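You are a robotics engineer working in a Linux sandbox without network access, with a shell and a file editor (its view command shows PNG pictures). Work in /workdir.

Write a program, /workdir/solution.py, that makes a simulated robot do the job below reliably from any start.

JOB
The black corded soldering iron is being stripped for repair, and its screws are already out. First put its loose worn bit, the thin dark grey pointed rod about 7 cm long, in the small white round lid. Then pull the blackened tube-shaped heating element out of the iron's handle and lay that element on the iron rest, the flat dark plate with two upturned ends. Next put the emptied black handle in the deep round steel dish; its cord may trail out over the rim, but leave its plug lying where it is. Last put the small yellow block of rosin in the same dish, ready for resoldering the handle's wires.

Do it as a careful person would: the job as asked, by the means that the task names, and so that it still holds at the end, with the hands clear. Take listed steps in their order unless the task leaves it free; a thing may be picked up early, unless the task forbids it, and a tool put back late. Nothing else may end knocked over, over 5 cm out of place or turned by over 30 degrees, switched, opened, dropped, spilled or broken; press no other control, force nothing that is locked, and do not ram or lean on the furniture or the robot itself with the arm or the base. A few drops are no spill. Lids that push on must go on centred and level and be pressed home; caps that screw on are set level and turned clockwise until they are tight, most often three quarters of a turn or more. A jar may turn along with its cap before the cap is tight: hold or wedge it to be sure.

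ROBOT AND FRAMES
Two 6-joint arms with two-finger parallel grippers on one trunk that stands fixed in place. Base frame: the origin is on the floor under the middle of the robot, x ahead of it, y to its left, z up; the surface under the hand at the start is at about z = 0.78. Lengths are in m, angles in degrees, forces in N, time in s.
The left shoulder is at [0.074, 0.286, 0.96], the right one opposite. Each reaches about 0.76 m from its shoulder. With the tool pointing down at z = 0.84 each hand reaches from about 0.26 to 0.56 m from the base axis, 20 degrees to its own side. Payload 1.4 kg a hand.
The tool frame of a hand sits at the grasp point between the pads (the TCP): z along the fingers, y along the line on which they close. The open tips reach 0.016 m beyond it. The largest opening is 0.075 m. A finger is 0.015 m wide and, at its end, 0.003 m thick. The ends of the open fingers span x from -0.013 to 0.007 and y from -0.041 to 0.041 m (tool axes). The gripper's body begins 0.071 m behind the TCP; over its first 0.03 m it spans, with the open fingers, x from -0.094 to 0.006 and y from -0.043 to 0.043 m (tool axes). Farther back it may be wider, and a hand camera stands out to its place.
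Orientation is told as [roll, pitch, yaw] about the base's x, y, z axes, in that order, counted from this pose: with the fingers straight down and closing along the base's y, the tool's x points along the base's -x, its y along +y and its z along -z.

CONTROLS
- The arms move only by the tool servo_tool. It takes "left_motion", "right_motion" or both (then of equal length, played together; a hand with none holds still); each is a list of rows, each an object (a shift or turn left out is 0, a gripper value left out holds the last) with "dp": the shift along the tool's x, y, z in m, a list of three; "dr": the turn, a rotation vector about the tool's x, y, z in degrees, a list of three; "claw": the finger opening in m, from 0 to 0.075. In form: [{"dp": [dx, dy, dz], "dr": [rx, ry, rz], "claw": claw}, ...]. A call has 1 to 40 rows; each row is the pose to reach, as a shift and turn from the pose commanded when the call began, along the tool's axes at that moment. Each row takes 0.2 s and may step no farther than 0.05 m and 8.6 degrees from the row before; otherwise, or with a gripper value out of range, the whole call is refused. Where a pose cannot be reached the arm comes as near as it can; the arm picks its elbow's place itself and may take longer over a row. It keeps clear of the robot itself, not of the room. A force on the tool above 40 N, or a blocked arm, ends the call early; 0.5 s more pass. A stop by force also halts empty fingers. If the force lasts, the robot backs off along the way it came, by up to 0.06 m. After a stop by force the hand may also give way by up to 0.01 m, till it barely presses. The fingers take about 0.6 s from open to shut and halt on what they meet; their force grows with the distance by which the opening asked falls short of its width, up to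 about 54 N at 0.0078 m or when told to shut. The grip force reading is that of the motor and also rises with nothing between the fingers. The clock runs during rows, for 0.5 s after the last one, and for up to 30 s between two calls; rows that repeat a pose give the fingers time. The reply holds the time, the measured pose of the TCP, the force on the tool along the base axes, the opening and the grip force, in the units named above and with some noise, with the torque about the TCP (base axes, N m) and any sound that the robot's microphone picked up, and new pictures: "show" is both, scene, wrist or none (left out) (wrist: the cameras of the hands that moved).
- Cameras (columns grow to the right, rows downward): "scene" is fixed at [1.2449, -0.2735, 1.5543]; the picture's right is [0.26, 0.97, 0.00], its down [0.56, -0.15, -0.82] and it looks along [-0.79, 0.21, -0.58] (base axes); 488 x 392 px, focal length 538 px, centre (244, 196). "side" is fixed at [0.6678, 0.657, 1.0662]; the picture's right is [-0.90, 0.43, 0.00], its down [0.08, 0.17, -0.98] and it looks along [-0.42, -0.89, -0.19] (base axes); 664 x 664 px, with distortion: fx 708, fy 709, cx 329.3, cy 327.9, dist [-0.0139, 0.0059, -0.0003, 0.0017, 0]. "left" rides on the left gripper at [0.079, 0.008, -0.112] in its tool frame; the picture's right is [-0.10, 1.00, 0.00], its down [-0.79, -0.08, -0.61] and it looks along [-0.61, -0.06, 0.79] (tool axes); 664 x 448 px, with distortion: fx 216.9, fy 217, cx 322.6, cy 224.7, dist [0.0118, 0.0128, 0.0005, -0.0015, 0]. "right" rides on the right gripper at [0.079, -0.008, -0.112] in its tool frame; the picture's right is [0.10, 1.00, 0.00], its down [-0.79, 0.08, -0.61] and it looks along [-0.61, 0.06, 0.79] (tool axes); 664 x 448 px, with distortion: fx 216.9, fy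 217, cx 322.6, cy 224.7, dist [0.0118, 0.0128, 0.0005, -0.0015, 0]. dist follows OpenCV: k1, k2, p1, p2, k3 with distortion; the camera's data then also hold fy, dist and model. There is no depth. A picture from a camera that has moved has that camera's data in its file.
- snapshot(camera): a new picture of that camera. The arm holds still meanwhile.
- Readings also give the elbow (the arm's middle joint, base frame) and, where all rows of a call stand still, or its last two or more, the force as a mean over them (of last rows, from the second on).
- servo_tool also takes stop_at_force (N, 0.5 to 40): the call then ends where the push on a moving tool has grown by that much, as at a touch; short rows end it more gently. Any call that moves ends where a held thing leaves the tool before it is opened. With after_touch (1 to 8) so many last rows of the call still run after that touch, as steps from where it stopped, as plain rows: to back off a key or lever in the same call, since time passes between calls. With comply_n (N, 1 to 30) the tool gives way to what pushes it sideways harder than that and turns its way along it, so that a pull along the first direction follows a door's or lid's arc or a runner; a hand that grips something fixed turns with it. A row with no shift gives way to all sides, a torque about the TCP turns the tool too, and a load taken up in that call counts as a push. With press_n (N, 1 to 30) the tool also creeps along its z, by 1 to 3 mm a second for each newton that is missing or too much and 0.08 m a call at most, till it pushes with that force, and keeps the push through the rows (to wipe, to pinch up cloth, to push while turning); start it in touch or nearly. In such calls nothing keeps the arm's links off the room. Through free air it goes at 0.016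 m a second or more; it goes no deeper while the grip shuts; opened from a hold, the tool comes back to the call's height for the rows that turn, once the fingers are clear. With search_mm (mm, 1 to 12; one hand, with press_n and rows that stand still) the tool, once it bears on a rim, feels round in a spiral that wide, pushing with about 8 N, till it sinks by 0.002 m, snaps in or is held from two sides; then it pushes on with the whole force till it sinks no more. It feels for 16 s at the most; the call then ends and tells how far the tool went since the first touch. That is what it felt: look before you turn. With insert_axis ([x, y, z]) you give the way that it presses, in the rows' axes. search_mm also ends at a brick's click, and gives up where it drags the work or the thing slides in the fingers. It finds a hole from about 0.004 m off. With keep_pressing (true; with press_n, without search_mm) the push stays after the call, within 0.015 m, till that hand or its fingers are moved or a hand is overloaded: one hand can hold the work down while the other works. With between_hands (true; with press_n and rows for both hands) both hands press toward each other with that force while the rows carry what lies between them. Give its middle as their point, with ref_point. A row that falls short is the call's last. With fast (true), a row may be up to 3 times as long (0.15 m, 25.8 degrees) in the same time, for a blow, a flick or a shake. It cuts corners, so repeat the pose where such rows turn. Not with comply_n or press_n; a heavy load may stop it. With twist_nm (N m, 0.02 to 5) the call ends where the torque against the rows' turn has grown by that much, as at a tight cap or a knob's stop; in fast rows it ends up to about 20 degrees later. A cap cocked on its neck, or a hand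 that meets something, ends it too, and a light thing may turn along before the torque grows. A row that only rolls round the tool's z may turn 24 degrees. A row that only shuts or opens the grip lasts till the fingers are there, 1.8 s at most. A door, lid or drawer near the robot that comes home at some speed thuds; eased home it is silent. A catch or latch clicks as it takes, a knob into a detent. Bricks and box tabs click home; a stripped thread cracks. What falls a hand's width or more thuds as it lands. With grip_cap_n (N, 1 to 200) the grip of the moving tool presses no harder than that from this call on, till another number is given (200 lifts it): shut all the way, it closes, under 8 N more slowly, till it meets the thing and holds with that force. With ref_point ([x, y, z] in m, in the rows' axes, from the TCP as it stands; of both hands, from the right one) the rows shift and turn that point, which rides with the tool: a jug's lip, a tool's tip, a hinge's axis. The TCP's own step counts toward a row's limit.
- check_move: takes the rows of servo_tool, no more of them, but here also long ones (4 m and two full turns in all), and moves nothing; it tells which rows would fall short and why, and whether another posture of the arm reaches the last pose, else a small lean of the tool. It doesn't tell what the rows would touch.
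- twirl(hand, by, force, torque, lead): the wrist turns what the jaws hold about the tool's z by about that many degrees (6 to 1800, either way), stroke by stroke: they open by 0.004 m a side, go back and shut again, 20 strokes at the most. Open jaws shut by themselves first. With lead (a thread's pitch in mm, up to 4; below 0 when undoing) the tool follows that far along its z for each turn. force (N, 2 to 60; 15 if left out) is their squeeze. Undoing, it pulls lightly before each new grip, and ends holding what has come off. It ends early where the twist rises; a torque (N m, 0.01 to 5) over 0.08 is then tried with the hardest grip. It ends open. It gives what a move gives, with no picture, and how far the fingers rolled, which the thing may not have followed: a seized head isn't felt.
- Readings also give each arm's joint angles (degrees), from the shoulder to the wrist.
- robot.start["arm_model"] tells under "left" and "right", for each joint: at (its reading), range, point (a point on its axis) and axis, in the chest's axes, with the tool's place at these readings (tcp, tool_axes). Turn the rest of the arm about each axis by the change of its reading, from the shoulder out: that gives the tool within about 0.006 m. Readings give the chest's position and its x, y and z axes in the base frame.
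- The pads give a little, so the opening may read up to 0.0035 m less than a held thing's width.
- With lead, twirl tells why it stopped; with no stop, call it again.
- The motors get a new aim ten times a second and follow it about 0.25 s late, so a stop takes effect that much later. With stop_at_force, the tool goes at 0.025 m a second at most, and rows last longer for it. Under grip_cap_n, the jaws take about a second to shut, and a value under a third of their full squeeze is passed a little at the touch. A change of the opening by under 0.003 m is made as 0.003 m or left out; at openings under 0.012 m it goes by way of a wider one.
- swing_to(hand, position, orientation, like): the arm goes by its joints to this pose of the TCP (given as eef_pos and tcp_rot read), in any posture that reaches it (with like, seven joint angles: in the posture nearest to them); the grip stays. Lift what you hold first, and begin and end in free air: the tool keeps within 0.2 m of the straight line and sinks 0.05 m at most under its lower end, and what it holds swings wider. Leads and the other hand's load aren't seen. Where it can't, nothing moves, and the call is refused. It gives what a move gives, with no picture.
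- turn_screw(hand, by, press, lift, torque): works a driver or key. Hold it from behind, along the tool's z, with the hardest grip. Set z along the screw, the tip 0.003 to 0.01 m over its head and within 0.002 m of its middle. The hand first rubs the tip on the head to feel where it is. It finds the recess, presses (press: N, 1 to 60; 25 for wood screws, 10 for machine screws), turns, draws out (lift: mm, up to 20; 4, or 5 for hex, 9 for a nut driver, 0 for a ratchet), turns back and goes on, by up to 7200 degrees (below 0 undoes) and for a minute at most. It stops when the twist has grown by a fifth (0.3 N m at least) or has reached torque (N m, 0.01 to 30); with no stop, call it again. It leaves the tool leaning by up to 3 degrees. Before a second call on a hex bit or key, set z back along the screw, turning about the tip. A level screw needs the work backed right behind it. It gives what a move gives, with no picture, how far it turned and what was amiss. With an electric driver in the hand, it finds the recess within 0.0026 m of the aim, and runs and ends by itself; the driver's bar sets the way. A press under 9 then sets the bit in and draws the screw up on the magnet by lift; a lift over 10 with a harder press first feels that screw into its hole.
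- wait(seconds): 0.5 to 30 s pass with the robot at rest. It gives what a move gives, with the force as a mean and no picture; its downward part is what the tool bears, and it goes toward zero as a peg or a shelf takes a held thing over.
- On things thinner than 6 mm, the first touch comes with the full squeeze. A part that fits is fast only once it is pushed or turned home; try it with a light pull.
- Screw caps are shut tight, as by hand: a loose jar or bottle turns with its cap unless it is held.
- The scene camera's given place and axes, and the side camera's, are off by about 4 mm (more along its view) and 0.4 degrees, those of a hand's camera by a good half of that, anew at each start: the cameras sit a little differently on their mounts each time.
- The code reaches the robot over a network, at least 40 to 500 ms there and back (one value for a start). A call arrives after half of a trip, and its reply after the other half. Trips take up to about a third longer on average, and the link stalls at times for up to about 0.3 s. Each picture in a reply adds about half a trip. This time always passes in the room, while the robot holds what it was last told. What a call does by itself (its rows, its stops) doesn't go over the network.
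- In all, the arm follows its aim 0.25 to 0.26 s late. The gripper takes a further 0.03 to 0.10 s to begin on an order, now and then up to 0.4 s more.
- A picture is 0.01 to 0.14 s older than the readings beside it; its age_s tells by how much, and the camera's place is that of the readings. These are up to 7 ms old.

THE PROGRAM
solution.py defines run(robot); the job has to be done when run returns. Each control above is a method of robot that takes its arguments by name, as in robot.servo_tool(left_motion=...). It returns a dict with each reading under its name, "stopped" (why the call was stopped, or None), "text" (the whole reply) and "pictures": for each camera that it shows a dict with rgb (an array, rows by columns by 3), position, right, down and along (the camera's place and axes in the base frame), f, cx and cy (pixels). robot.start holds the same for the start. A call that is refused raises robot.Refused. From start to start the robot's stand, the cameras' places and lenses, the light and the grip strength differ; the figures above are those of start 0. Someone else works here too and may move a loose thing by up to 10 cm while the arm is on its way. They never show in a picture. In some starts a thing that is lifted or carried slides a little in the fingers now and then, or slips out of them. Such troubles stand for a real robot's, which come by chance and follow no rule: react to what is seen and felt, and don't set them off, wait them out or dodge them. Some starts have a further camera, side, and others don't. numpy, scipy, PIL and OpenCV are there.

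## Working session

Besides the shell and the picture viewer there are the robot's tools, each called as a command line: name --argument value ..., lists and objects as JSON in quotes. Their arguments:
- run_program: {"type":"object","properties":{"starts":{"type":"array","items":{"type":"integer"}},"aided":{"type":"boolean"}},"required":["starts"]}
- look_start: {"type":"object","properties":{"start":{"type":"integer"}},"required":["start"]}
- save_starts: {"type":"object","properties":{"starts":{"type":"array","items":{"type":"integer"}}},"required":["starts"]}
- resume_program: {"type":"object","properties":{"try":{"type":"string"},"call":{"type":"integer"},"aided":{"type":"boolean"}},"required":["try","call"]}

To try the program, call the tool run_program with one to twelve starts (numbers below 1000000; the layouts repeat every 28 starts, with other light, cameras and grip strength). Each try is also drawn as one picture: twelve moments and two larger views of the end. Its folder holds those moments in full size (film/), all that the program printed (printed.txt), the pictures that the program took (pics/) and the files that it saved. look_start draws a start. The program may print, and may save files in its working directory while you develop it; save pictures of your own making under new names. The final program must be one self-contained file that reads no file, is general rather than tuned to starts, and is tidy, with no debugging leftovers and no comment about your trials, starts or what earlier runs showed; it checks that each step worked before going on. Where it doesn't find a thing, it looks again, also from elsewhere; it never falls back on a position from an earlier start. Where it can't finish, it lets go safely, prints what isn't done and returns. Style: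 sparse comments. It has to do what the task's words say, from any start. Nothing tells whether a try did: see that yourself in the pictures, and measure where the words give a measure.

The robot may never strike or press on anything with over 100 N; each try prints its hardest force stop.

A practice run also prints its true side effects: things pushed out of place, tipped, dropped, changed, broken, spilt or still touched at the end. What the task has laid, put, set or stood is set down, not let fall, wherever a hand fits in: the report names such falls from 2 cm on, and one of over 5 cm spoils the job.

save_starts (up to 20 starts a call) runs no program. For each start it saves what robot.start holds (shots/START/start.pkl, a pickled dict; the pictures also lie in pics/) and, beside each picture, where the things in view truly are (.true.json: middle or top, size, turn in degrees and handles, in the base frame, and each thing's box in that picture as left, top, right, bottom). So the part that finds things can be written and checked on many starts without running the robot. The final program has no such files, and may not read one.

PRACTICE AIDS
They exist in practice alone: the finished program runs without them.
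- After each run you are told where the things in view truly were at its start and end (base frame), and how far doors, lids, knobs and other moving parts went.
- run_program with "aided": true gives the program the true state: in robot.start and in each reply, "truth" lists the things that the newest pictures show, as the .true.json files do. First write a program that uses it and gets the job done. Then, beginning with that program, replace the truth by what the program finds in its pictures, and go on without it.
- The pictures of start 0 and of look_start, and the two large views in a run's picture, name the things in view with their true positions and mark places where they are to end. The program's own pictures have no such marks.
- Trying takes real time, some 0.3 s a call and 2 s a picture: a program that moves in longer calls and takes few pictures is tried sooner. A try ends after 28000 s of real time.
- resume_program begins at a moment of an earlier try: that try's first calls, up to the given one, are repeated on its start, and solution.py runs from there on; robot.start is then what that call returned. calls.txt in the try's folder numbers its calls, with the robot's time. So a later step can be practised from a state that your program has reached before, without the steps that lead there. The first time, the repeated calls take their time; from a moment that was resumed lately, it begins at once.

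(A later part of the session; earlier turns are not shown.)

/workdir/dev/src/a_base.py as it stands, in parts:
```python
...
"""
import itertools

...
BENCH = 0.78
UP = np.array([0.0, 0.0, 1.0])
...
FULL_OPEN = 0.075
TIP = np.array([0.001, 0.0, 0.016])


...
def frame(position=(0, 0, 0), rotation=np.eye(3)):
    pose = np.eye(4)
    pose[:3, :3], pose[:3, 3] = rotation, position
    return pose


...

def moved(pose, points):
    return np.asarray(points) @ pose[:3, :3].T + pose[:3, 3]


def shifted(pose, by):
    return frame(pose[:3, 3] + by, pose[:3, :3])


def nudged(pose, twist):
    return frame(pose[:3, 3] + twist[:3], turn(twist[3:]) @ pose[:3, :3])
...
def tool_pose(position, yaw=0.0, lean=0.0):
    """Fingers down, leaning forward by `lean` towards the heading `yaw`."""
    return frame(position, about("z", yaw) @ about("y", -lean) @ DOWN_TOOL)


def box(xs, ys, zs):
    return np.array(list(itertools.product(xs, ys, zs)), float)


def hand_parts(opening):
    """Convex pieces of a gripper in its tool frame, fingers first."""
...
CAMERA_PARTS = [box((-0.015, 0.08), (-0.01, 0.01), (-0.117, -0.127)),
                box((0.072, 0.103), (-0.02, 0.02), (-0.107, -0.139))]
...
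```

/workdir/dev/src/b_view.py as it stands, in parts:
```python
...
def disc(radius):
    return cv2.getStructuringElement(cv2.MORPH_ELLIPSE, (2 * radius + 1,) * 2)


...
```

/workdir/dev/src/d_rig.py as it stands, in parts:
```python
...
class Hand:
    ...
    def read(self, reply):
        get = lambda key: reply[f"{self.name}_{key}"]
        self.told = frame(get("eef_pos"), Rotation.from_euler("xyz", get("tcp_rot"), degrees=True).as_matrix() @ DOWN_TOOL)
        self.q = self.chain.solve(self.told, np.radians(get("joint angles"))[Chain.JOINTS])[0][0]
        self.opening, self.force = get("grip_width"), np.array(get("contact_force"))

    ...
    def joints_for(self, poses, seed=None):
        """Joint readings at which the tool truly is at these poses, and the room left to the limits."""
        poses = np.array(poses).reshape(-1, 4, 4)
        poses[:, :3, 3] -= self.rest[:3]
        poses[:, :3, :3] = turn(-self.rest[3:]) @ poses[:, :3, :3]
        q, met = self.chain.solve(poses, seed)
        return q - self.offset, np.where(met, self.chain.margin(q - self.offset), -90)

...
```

View /workdir/start0/pics/000_scene.png

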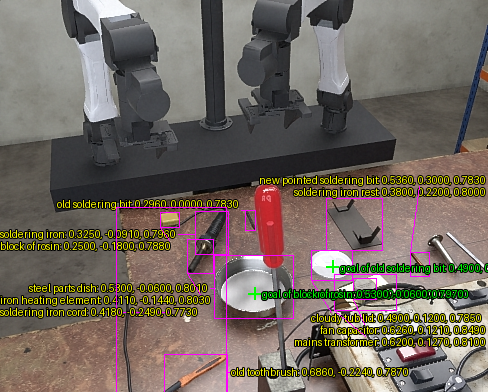

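View /workdir/start0/pics/000_side.png

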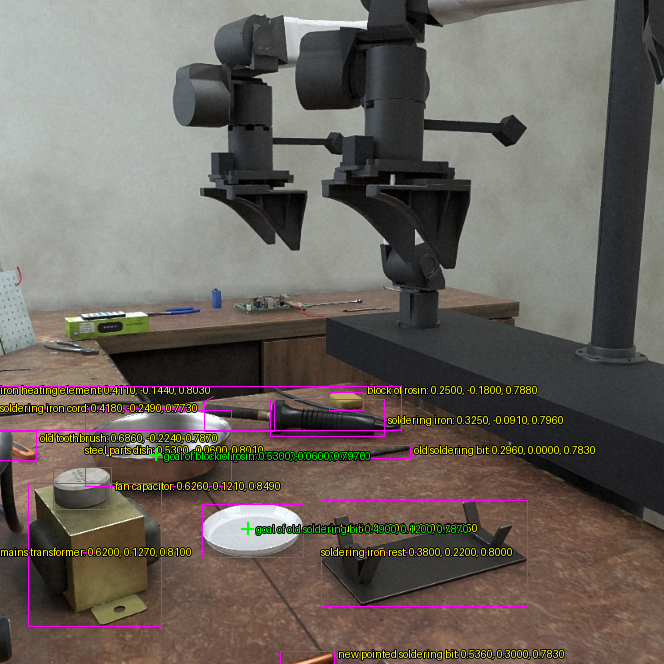

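View /workdir/start0/pics/000_right.png

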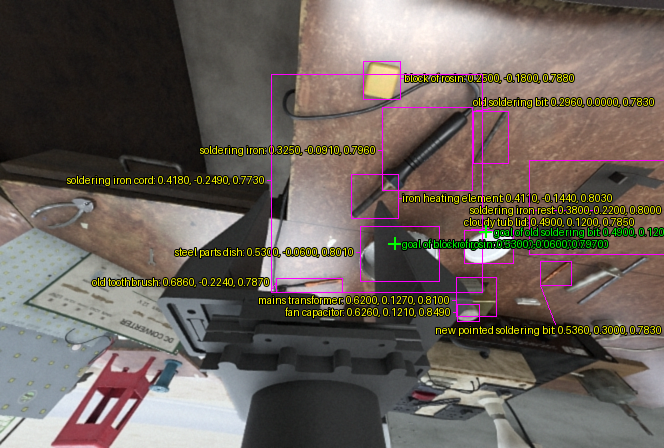

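View /workdir/start0/pics/000_left.png

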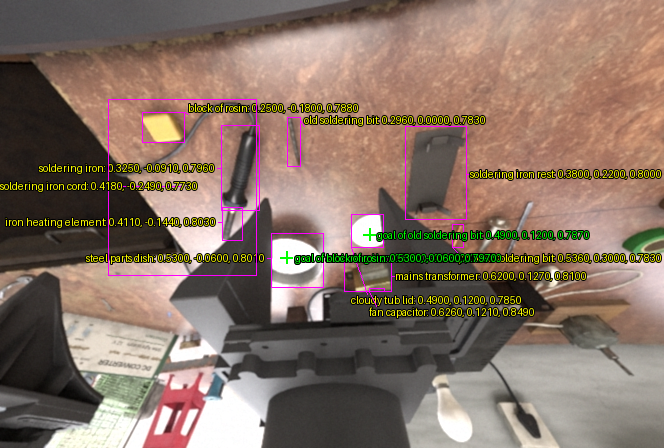

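```bash
cd /workdir; python3 -c "
import json
d=json.load(open('shots/0/pics/000_scene.true.json'))
print(d.keys())
for k in d:
    if k!='things': print(k,d[k])
for t in d['things']: print(t)
"; cat runs/003_start0/calls.txt | head -8; tail -22 runs/003_start0/printed.txt; cat dev/tile.py dev/zoom.py; df -h /workdir | tail -1
```

```text
dict_keys(['time_s', 'things'])
time_s 0.0
{'name': 'old soldering bit', 'centre': [0.296, 0.0, 0.783], 'size': [0.007, 0.007, 0.072], 'yaw': -90.0, 'tilt': 90, 'foot_top_z': [0.779, 0.788], 'box': [245, 210, 255, 230]}
{'name': 'cloudy tub lid', 'centre': [0.49, 0.12, 0.785], 'size': [0.086, 0.084, 0.01], 'yaw': -90.0, 'tilt': 0, 'foot_top_z': [0.78, 0.79], 'box': [311, 250, 352, 280]}
{'name': 'soldering iron', 'centre': [0.325, -0.091, 0.796], 'size': [0.045, 0.039, 0.125], 'yaw': 58.0, 'tilt': 86, 'foot_top_z': [0.773, 0.82], 'box': [195, 211, 228, 254]}
{'name': 'steel parts dish', 'centre': [0.53, -0.06, 0.801], 'size': [0.15, 0.146, 0.042], 'yaw': -90.0, 'tilt': 0, 'foot_top_z': [0.78, 0.822], 'box': [214, 255, 293, 318]}
{'name': 'block of rosin', 'centre': [0.25, -0.18, 0.788], 'size': [0.04, 0.035, 0.016], 'yaw': -90.0, 'tilt': 0, 'foot_top_z': [0.78, 0.796], 'box': [160, 212, 179, 227]}
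{'name': 'iron heating element', 'centre': [0.411, -0.144, 0.803], 'size': [0.036, 0.036, 0.093], 'yaw': 58.0, 'tilt': 86, 'foot_top_z': [0.782, 0.823], 'box': [187, 239, 213, 273]}
{'name': 'soldering iron cord', 'centre': [0.418, -0.249, 0.773], 'corners': [[0.76, -0.289, 0.8], [0.251, -0.05, 0.791], [0.283, -0.298, 0.75], [0.73, -0.302, 0.796]], 'top_z': 0.801, 'box': [116, 207, 226, 392]}
{'name': 'soldering iron rest', 'centre': [0.38, 0.22, 0.8], 'size': [0.07, 0.15, 0.039], 'yaw': -90.0, 'tilt': 0, 'foot_top_z': [0.78, 0.819], 'box': [326, 198, 382, 250]}
{'name': 'fan capacitor', 'centre': [0.626, 0.121, 0.849], 'size': [0.041, 0.041, 0.018], 'yaw': -90.0, 'tilt': 0, 'foot_top_z': [0.84, 0.858], 'box': [353, 278, 376, 299]}
{'name': 'mains transformer', 'centre': [0.62, 0.127, 0.81], 'size': [0.143, 0.085, 0.06], 'yaw': -79.0, 'tilt': 0, 'foot_top_z': [0.78, 0.84], 'box': [334, 274, 396, 310]}
{'name': 'new pointed soldering bit', 'centre': [0.536, 0.3, 0.783], 'size': [0.007, 0.007, 0.072], 'yaw': -90.0, 'tilt': 90, 'foot_top_z': [0.779, 0.788], 'box': [410, 252, 429, 276]}
{'name': 'old toothbrush', 'centre': [0.686, -0.224, 0.787], 'size': [0.17, 0.014, 0.014], 'yaw': -68.0, 'tilt': 0, 'foot_top_z': [0.779, 0.794], 'box': [164, 354, 227, 392]}
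1 0.1 s check_move
2 2.0 s servo_tool
3 3.0 s servo_tool
4 3.9 s servo_tool
5 4.7 s servo_tool
6 5.7 s servo_tool
7 6.5 s servo_tool
8 7.4 s servo_tool
chest axes: [[1.0, 0.0, 0.0], [0.0, 1.0, 0.0], [0.0, 0.0, 1.0]]
time_s: 70.3
left_eef_pos: [0.301, 0.3508, 1.0]
left_tcp_rot: [0.0, 0.2, 0.0]
left_contact_force: [0.3, 0.0, -0.5]
left_mean force: [0.31, 0.13, 0.02]
left_wrist_torque: [0.02, 0.01, 0.02]
left_grip_width: 0.0749
left_finger_force: 0.0
left_joint angles: [-10.1, 4.1, 0.0, 95.9, 80.2, 90.0, -10.1]
left_elbow: [0.0977, 0.307, 1.2231]
right_eef_pos: [0.2498, -0.1804, 0.8706]
right_tcp_rot: [0.1, 0.0, 0.2]
right_contact_force: [-0.2, 1.0, -0.5]
right_mean force: [0.7, 0.76, 0.13]
right_wrist_torque: [0.02, -0.03, -0.05]
right_grip_width: 0.0
right_finger_force: 38.0
right_joint angles: [27.1, 3.6, 0.0, 126.7, 49.7, 89.9, 26.9]
right_elbow: [0.0927, -0.283, 1.223]
chest position: [-0.0001, -0.0001, 0.9599]
chest axes: [[1.0, 0.0, 0.0], [0.0, 1.0, 0.0], [0.0, 0.0, 1.0]]
import cv2,numpy as np,sys,os
out=sys.argv[1]; cols=int(sys.argv[2]); k=float(sys.argv[3]); ims=[]
for f in sys.argv[4:]:
    im=cv2.imread(f); im=cv2.resize(im,None,fx=k,fy=k,interpolation=cv2.INTER_AREA if k<1 else cv2.INTER_CUBIC)
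    cv2.putText(im,os.path.basename(f)[:-4],(5,18),0,0.55,(0,255,255),2); ims.append(im)
h=max(i.shape[0] for i in ims); w=max(i.shape[1] for i in ims)
M=np.zeros((h*((len(ims)+cols-1)//cols),w*cols,3),np.uint8)
for k,i in enumerate(ims): M[k//cols*h:k//cols*h+i.shape[0],k%cols*w:k%cols*w+i.shape[1]]=i
cv2.imwrite(out,M)
import pickle,cv2,numpy as np,sys,json
name=sys.argv[1].split(','); out=sys.argv[2]; pad=int(sys.argv[3])
ims=[]
for s in range(40):
  for cam in ['side']:
    T={t['name']:t for t in json.load(open(f'shots/{s}/pics/000_{cam}.true.json'))['things']}
    if not all(n in T and 'box' in T[n] for n in name): continue
    B=np.array([T[n]['box'] for n in name]); b=[B[:,0].min(),B[:,1].min(),B[:,2].max(),B[:,3].max()]
    ims.append((max(b[2]-b[0],b[3]-b[1]),s,cam,b))
ims.sort(reverse=True)
o=[]
for _,s,cam,b in ims[:9]:
    im=cv2.imread(f'shots/{s}/pics/000_{cam}.png')
    c=im[max(0,b[1]-pad):b[3]+pad,max(0,b[0]-pad):b[2]+pad]
    k=min(640/c.shape[1],420/c.shape[0]); c=cv2.resize(c,None,fx=k,fy=k,interpolation=cv2.INTER_CUBIC)
    c=(255*(c/255.)**0.7).astype(np.uint8)
    t=np.zeros((420,640,3),np.uint8); t[:c.shape[0],:c.shape[1]]=c[:420,:640]; cv2.putText(t,str(s),(5,20),0,0.7,(0,255,255),2); o.append(t)
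cv2.imwrite(out,np.vstack([np.hstack(o[i:i+3]) for i in (0,3,6)]))
/dev/vda        252G  1.7G   80G   3% /
```

look_start --start 42

```text
time_s: 0.0
left_eef_pos: [0.2914, 0.1607, 1.0135]
left_tcp_rot: [-0.5, 0.1, -0.1]
left_contact_force: [-0.6, 0.3, 0.4]
left_wrist_torque: [-0.01, -0.05, 0.03]
left_grip_width: 0.075
left_finger_force: 0.0
left_joint angles: [26.6, 8.3, 0.0, 88.1, 83.5, 89.5, 26.5]
left_elbow: [0.112, 0.2739, 1.2211]
right_eef_pos: [0.2666, -0.0623, 1.0139]
right_tcp_rot: [0.0, -0.4, 0.0]
right_contact_force: [0.4, -0.6, 0.1]
right_wrist_torque: [-0.02, 0.03, 0.01]
right_grip_width: 0.075
right_finger_force: 0.1
right_joint angles: [43.6, 16.6, 0.0, 77.7, 85.4, 90.3, 43.6]
right_elbow: [0.129, -0.234, 1.2131]
chest position: [0.0, 0.0001, 0.9601]
chest axes: [[1.0, -0.0002, 0.0], [0.0002, 1.0, 0.0], [0.0, 0.0, 1.0]]
pictures: runs/004_start42/pics/000_scene.png, runs/004_start42/pics/000_right.png, runs/004_start42/pics/000_left.png, runs/004_start42/pics/000_side.png
```

```bash
cd /workdir; ls runs runs/004_start42/pics; python3 dev/tile.py dev/m1.png 2 1.3 runs/004_start42/pics/000_scene.png runs/004_start42/pics/000_side.png runs/004_start42/pics/000_left.png runs/004_start42/pics/000_right.png
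```

```text
runs:
003_start0
004_start42

runs/004_start42/pics:
000_left.json
000_left.png
000_right.json
000_right.png
000_scene.json
000_scene.png
000_side.json
000_side.png
```

View /workdir/dev/m1.png

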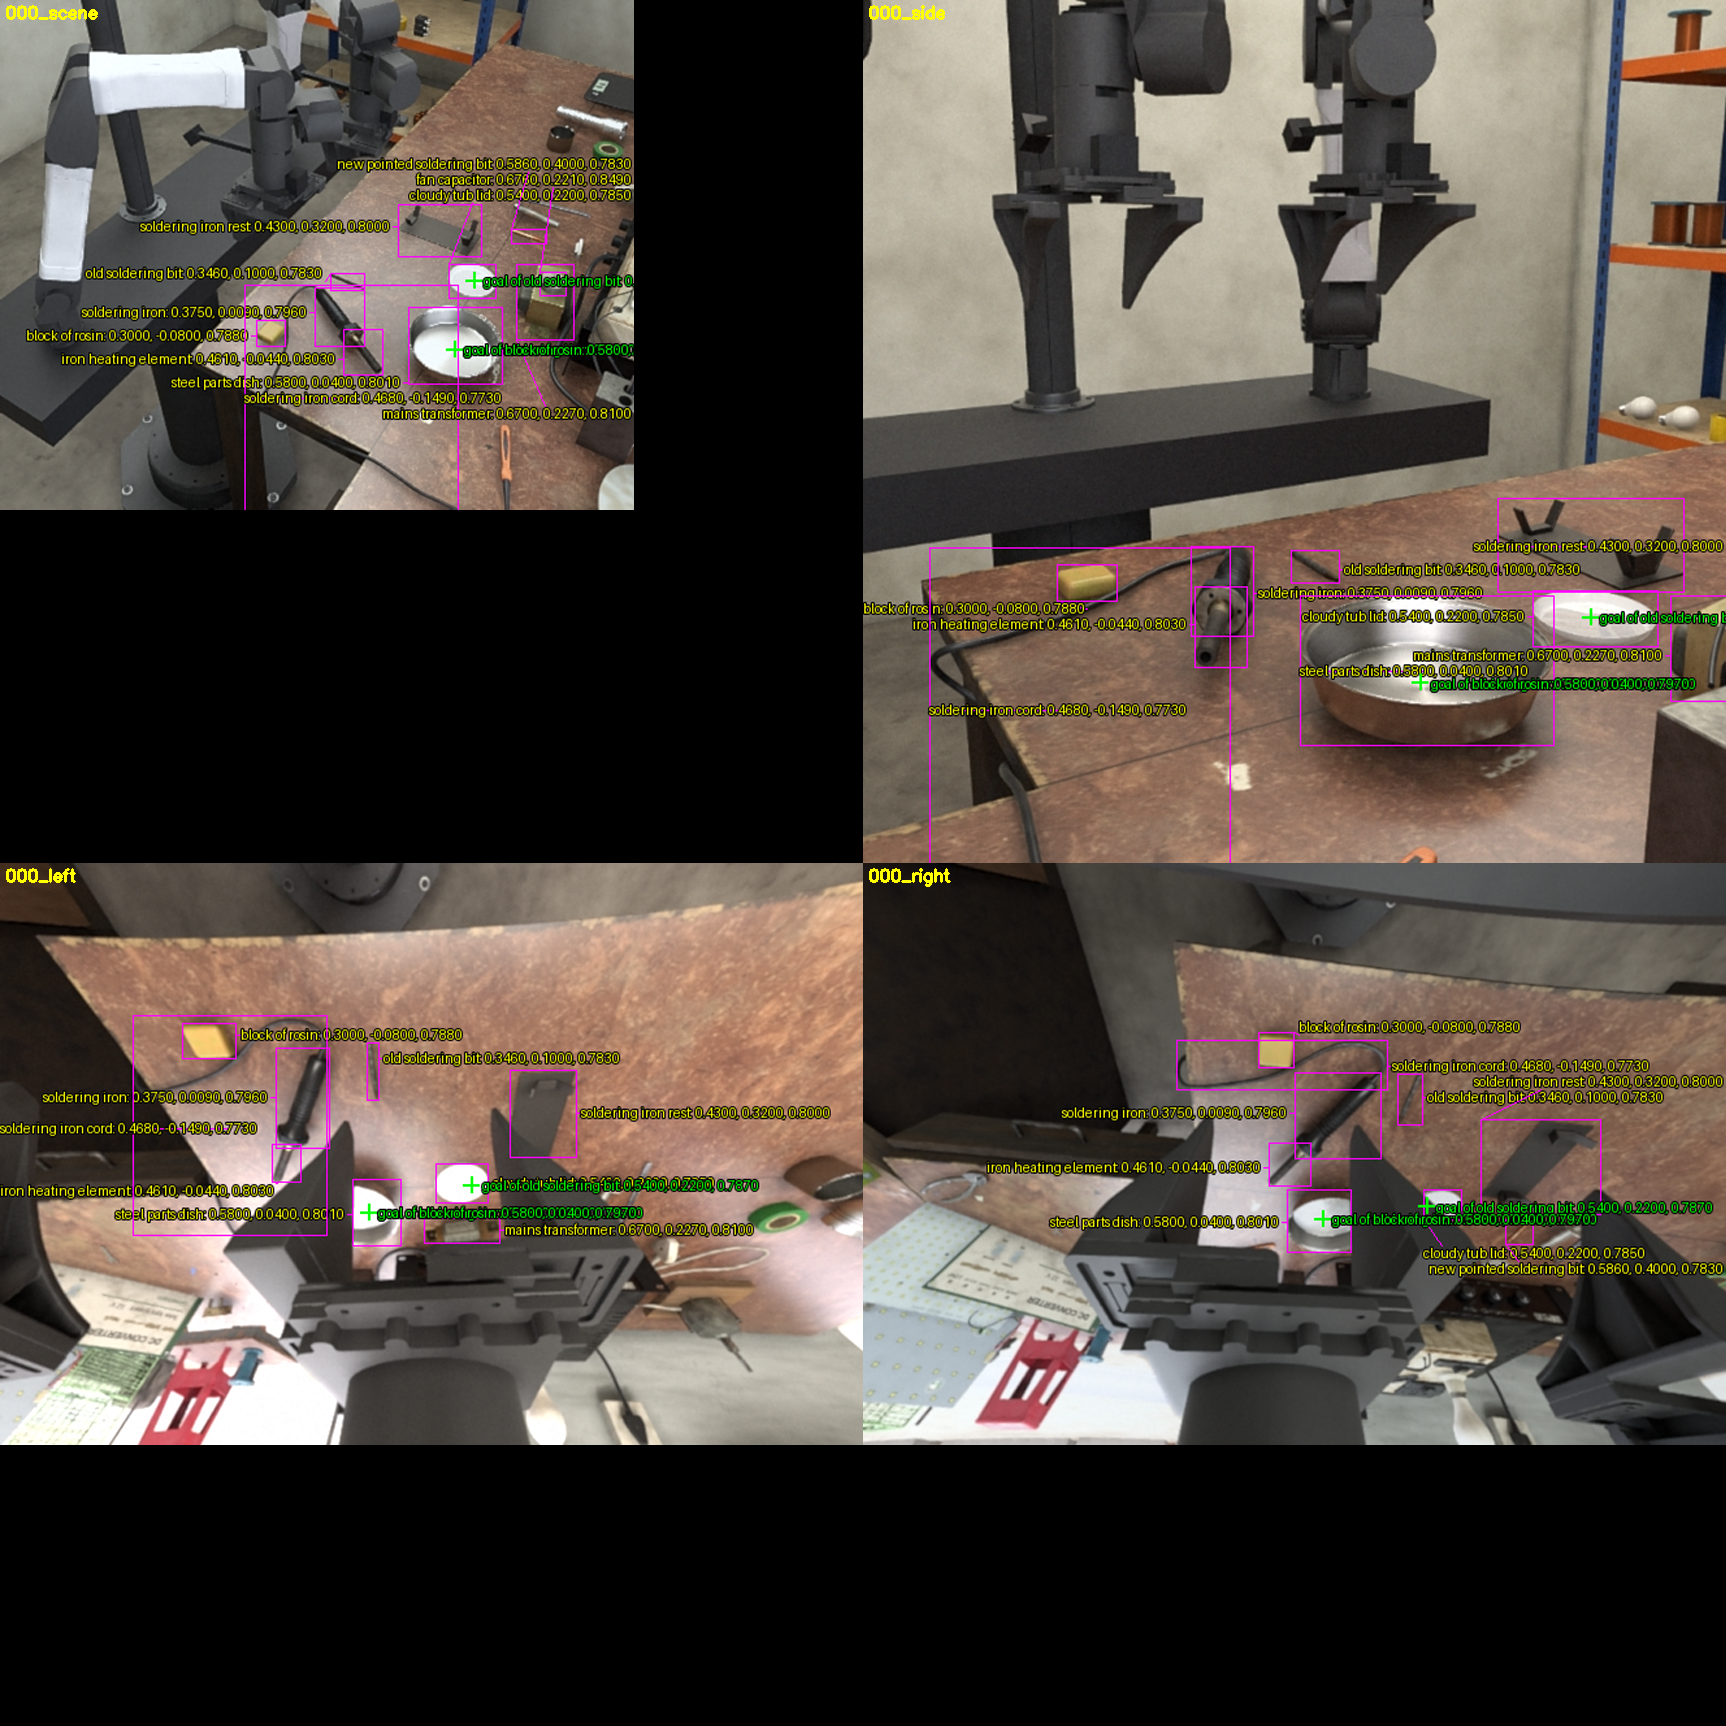

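```bash
cd /workdir; python3 - <<'E'
import re
p='dev/src/a_base.py'; s=open(p).read()
s=s.replace("TIP = np.array([0.001, 0.0, 0.016])\n","TIP_CORNERS = np.array([[0.005, 0.0, 0.016], [-0.0055, 0.0, 0.016]])\n")
s=s.replace('''def moved(pose, points):
    return np.asarray(points) @ pose[:3, :3].T + pose[:3, 3]
''','''def moved(pose, points):
    """Points carried by a pose, or by each pose of a stack."""
    return np.asarray(points) @ np.swapaxes(pose[..., :3, :3], -1, -2) + (pose[:, None, :3, 3] if pose.ndim > 2 else pose[:3, 3])
''')
s=s.replace('''def shifted(pose, by):
    return frame(pose[:3, 3] + by, pose[:3, :3])
''','''def shifted(pose, by):
    pose = pose.copy()
    pose[..., :3, 3] += by
    return pose
''')
open(p,'w').write(s)
E
cat > dev/src/e_plan.py <<'E'


# ---------------------------------------------------------------- room to move

def wire_frame(parts, spacing):
    """Points along the lines between the corners of convex parts."""
    points = []
    for part in parts:
        if len(part) > 12:
            part = part[::max(1, len(part) // 16)]
        for a, b in itertools.combinations(part, 2):
            points.append(np.linspace(a, b, int(np.linalg.norm(b - a) / spacing) + 2))
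    points = np.concatenate(points)
    cells = np.round(points / spacing).astype(int)
    order = np.argsort(-np.linalg.norm(points - points.mean(0), axis=1))
    return points[order[np.unique(cells[order], axis=0, return_index=True)[1]]]


@functools.cache
def hand_cloud(opening):
    fingers = hand_parts(opening)
    tips = np.concatenate([part[part[:, 2] > 0] for part in fingers])
    return np.concatenate([tips, wire_frame(fingers[:2], 0.009), wire_frame(fingers[2:5] + CAMERA_PARTS[1:], 0.02)])


@functools.cache
def thing_cloud(shape):
    return wire_frame(shape.parts + shape.unseen, 0.006)


class Relief:
    """Heights of what stands on the bench, grown by several margins."""

    ORIGIN, STEP, SIZE = np.array([0.0, -0.6]), 0.002, (480, 660)
    MARGINS = {1: 6.0, 3: 1.5, 6: 0.4, 10: 0.1}

    def __init__(self, solids):
        heights = np.zeros(self.SIZE, np.float32)
        for solid in sorted([PLATFORM] + solids, key=lambda solid: solid[:, 2].max()):
            corners = cv2.convexHull(np.round(self.cells(solid)[:, ::-1]).astype(np.int32))
            cv2.fillConvexPoly(heights, corners, float(solid[:, 2].max()))
        self.grown = {cells: cv2.dilate(heights, disc(cells)) for cells in self.MARGINS}

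    def cells(self, points):
        return (points[..., :2] - self.ORIGIN) / self.STEP

    def depth(self, points, margin):
        """How far each set of points lies under the grown heights."""
        i, j = np.moveaxis(np.clip(np.round(self.cells(points)).astype(int), 0, np.array(self.SIZE) - 1), -1, 0)
        return (self.grown[margin][i, j] - points[..., 2]).max(-1)

    def cost(self, points):
        return sum(weight * np.clip(self.depth(points, margin) / 0.004 + 0.15 * margin, 0, 2.5)
                   for margin, weight in self.MARGINS.items())


PLATFORM = box((0.0, 0.162), (-0.45, 0.45), (0.9,))


def reach_cost(hand, poses):
    """Penalty for tool poses near the ends of the arm's joints, there and a little higher."""
    q, room = hand.joints_for(poses)
    room = np.minimum(room, hand.joints_for(shifted(poses, 0.05 * UP), q)[1])
    return np.maximum(20 - room, 0) ** 2 / 100 + 20 * (room < 3)


def posture_cost(hand, poses, opening, relief):
    """Penalty for tool poses that are hard to reach, close to other things, or far from upright."""
    points = moved(poses, hand_cloud(round(opening, 3)))
    bulk = points[:, hand_cloud(round(opening, 3))[:, 2] < -0.03, 2].min(1)
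    sideways = np.abs(poses[:, 2, 1])
    return (reach_cost(hand, poses) + relief.cost(points) + np.maximum(BENCH + 0.03 - bulk, 0) * 300 + 12 * sideways ** 2)


def off_floor(poses, floor, opening):
    """The tool poses, raised where need be so that the fingertips stay over the floor."""
    corners = np.concatenate([TIP_CORNERS + [0, side * (opening / 2 + 0.0025), 0] for side in (1, -1)])
    lowest = moved(poses, corners)[..., 2].min(-1)
    return shifted(poses, np.maximum(floor - lowest, 0)[..., None] * UP)


class Grip:
    """Where a thing may be taken: places on its x axis, and turns about its z with the width met."""

    def __init__(self, places, widths, depth, leans, slack):
        self.places, self.widths, self.depth, self.leans, self.slack = places, widths, depth, leans, slack

    def choices(self):
        """Tool poses in the thing's frame, their widths and how much each is disliked."""
        poses, widths, costs = [], [], []
        for (rank, place), (yaw, width), lean in itertools.product(enumerate(self.places), self.widths.items(), self.leans):
            poses.append(tool_pose([place, 0, 0], yaw, lean) @ frame([0, 0, -self.depth]))
            widths.append(width)
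            costs.append(0.3 * rank + ((lean - self.leans[0]) / 25) ** 2)
        return np.array(poses), np.array(widths), np.array(costs)


GRIPS = {
    BIT: Grip([-0.003], {0: 0.007, 180: 0.007}, 0.013, [15, 5, 25, 35, -5], 0.022),
    IRON: Grip([-0.012, -0.024, 0.0], {0: 0.024}, 0.004, [25, 15, 35, 5], 0.024),
    HANDLE: Grip([0.0, -0.015, 0.015], {0: 0.024, 180: 0.024}, 0.004, [25, 15, 35, 5, 45], 0.024),
    ELEMENT: Grip([0.012, 0.0], {180: 0.013, 0: 0.013}, 0.008, [25, 15, 35, 5, 45], 0.024),
    ROSIN: Grip([0.0], {0: 0.04, 90: 0.035, 180: 0.04, 270: 0.035}, 0.009, [20, 10, 30, 0, 40], 0.018),
}
E
sed -i 's/^import itertools/import functools\nimport itertools/' dev/src/a_base.py
python3 - <<'E'
exec(open('/workdir/dev/lib.py').read())
print(hand_cloud(0.03).shape,[thing_cloud(s).shape for s in (BIT,IRON,HANDLE,ELEMENT,ROSIN)])
import pickle
P=pickle.load(open('/workdir/dev/poses3.pkl','rb')); print(type(P), len(P))
E
head -c 1500 dev/o3.py
```

```text
(304, 3) [(57, 3), (533, 3), (403, 3), (175, 3), (83, 3)]
<class 'list'> 25
import pickle,cv2,numpy as np
from scipy.spatial.transform import Rotation as Rot
R0=np.diag([-1.,1,-1])
def proj(p,W):
    R=np.array([p['right'],p['down'],p['along']]); c=(W-p['position'])@R.T
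    z=np.maximum(c[...,2],1e-3); x=c[...,0]/z; y=c[...,1]/z
    k1,k2,p1,p2,k3=p.get('dist',np.zeros(5)); r2=np.minimum(x*x+y*y,9); g=1+r2*(k1+r2*(k2+r2*k3))
    return np.stack([(x*g+2*p1*x*y+p2*(r2+2*x*x))*p['f']+p['cx'],(y*g+p1*(r2+2*y*y)+2*p2*x*y)*p.get('fy',p['f'])+p['cy']],-1)
out=[]
for s,h in [(2,'left'),(14,'left'),(31,'left'),(21,'right'),(11,'right'),(38,'right')]:
    d=pickle.load(open(f'shots/{s}/start.pkl','rb')); p=d['pictures']['side']
    Rt=Rot.from_euler('xyz',d[h+'_tcp_rot'],degrees=True).as_matrix()@R0; t=np.array(d[h+'_eef_pos'])
    c=proj(p,t+Rt@[-0.02,0,-0.09]); K=2.6
    A=np.array([[K,0,320-K*c[0]],[0,K,360-K*c[1]]])
    im=cv2.warpAffine((255*(p['rgb'][:,:,::-1]/255)**0.55).astype('u1'),A,(640,720),flags=cv2.INTER_CUBIC)
    if s in(11,38):
        G=[[0,y,z] for y in np.arange(-0.08,0.081,0.02) for z in np.arange(-0.2,0.021,0.02)]
    else:
        sg=1 if h=='left' else -1
        G=[[x,0.04*sg if z>-0.09 else 0,z] for x in np.arange(-0.12,0.101,0.02) for z in np.arange(-0.2,0.021,0.02)]
    for g in G:
        u=proj(p,t+Rt@g); u=A@[u[0],u[1],1]
        cv2.circle(im,(int(u[0]),int(u[1])),2,(0,0,255) if (abs(g[2])<1e-6 or (abs(g[0])<1e-6 and s not in (11,38))) else (0,255,0),-1)
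    out.append(im)
cv2.imwrite('dev/m1.png',np.vstack([np.hstack(out[:3]),n
```

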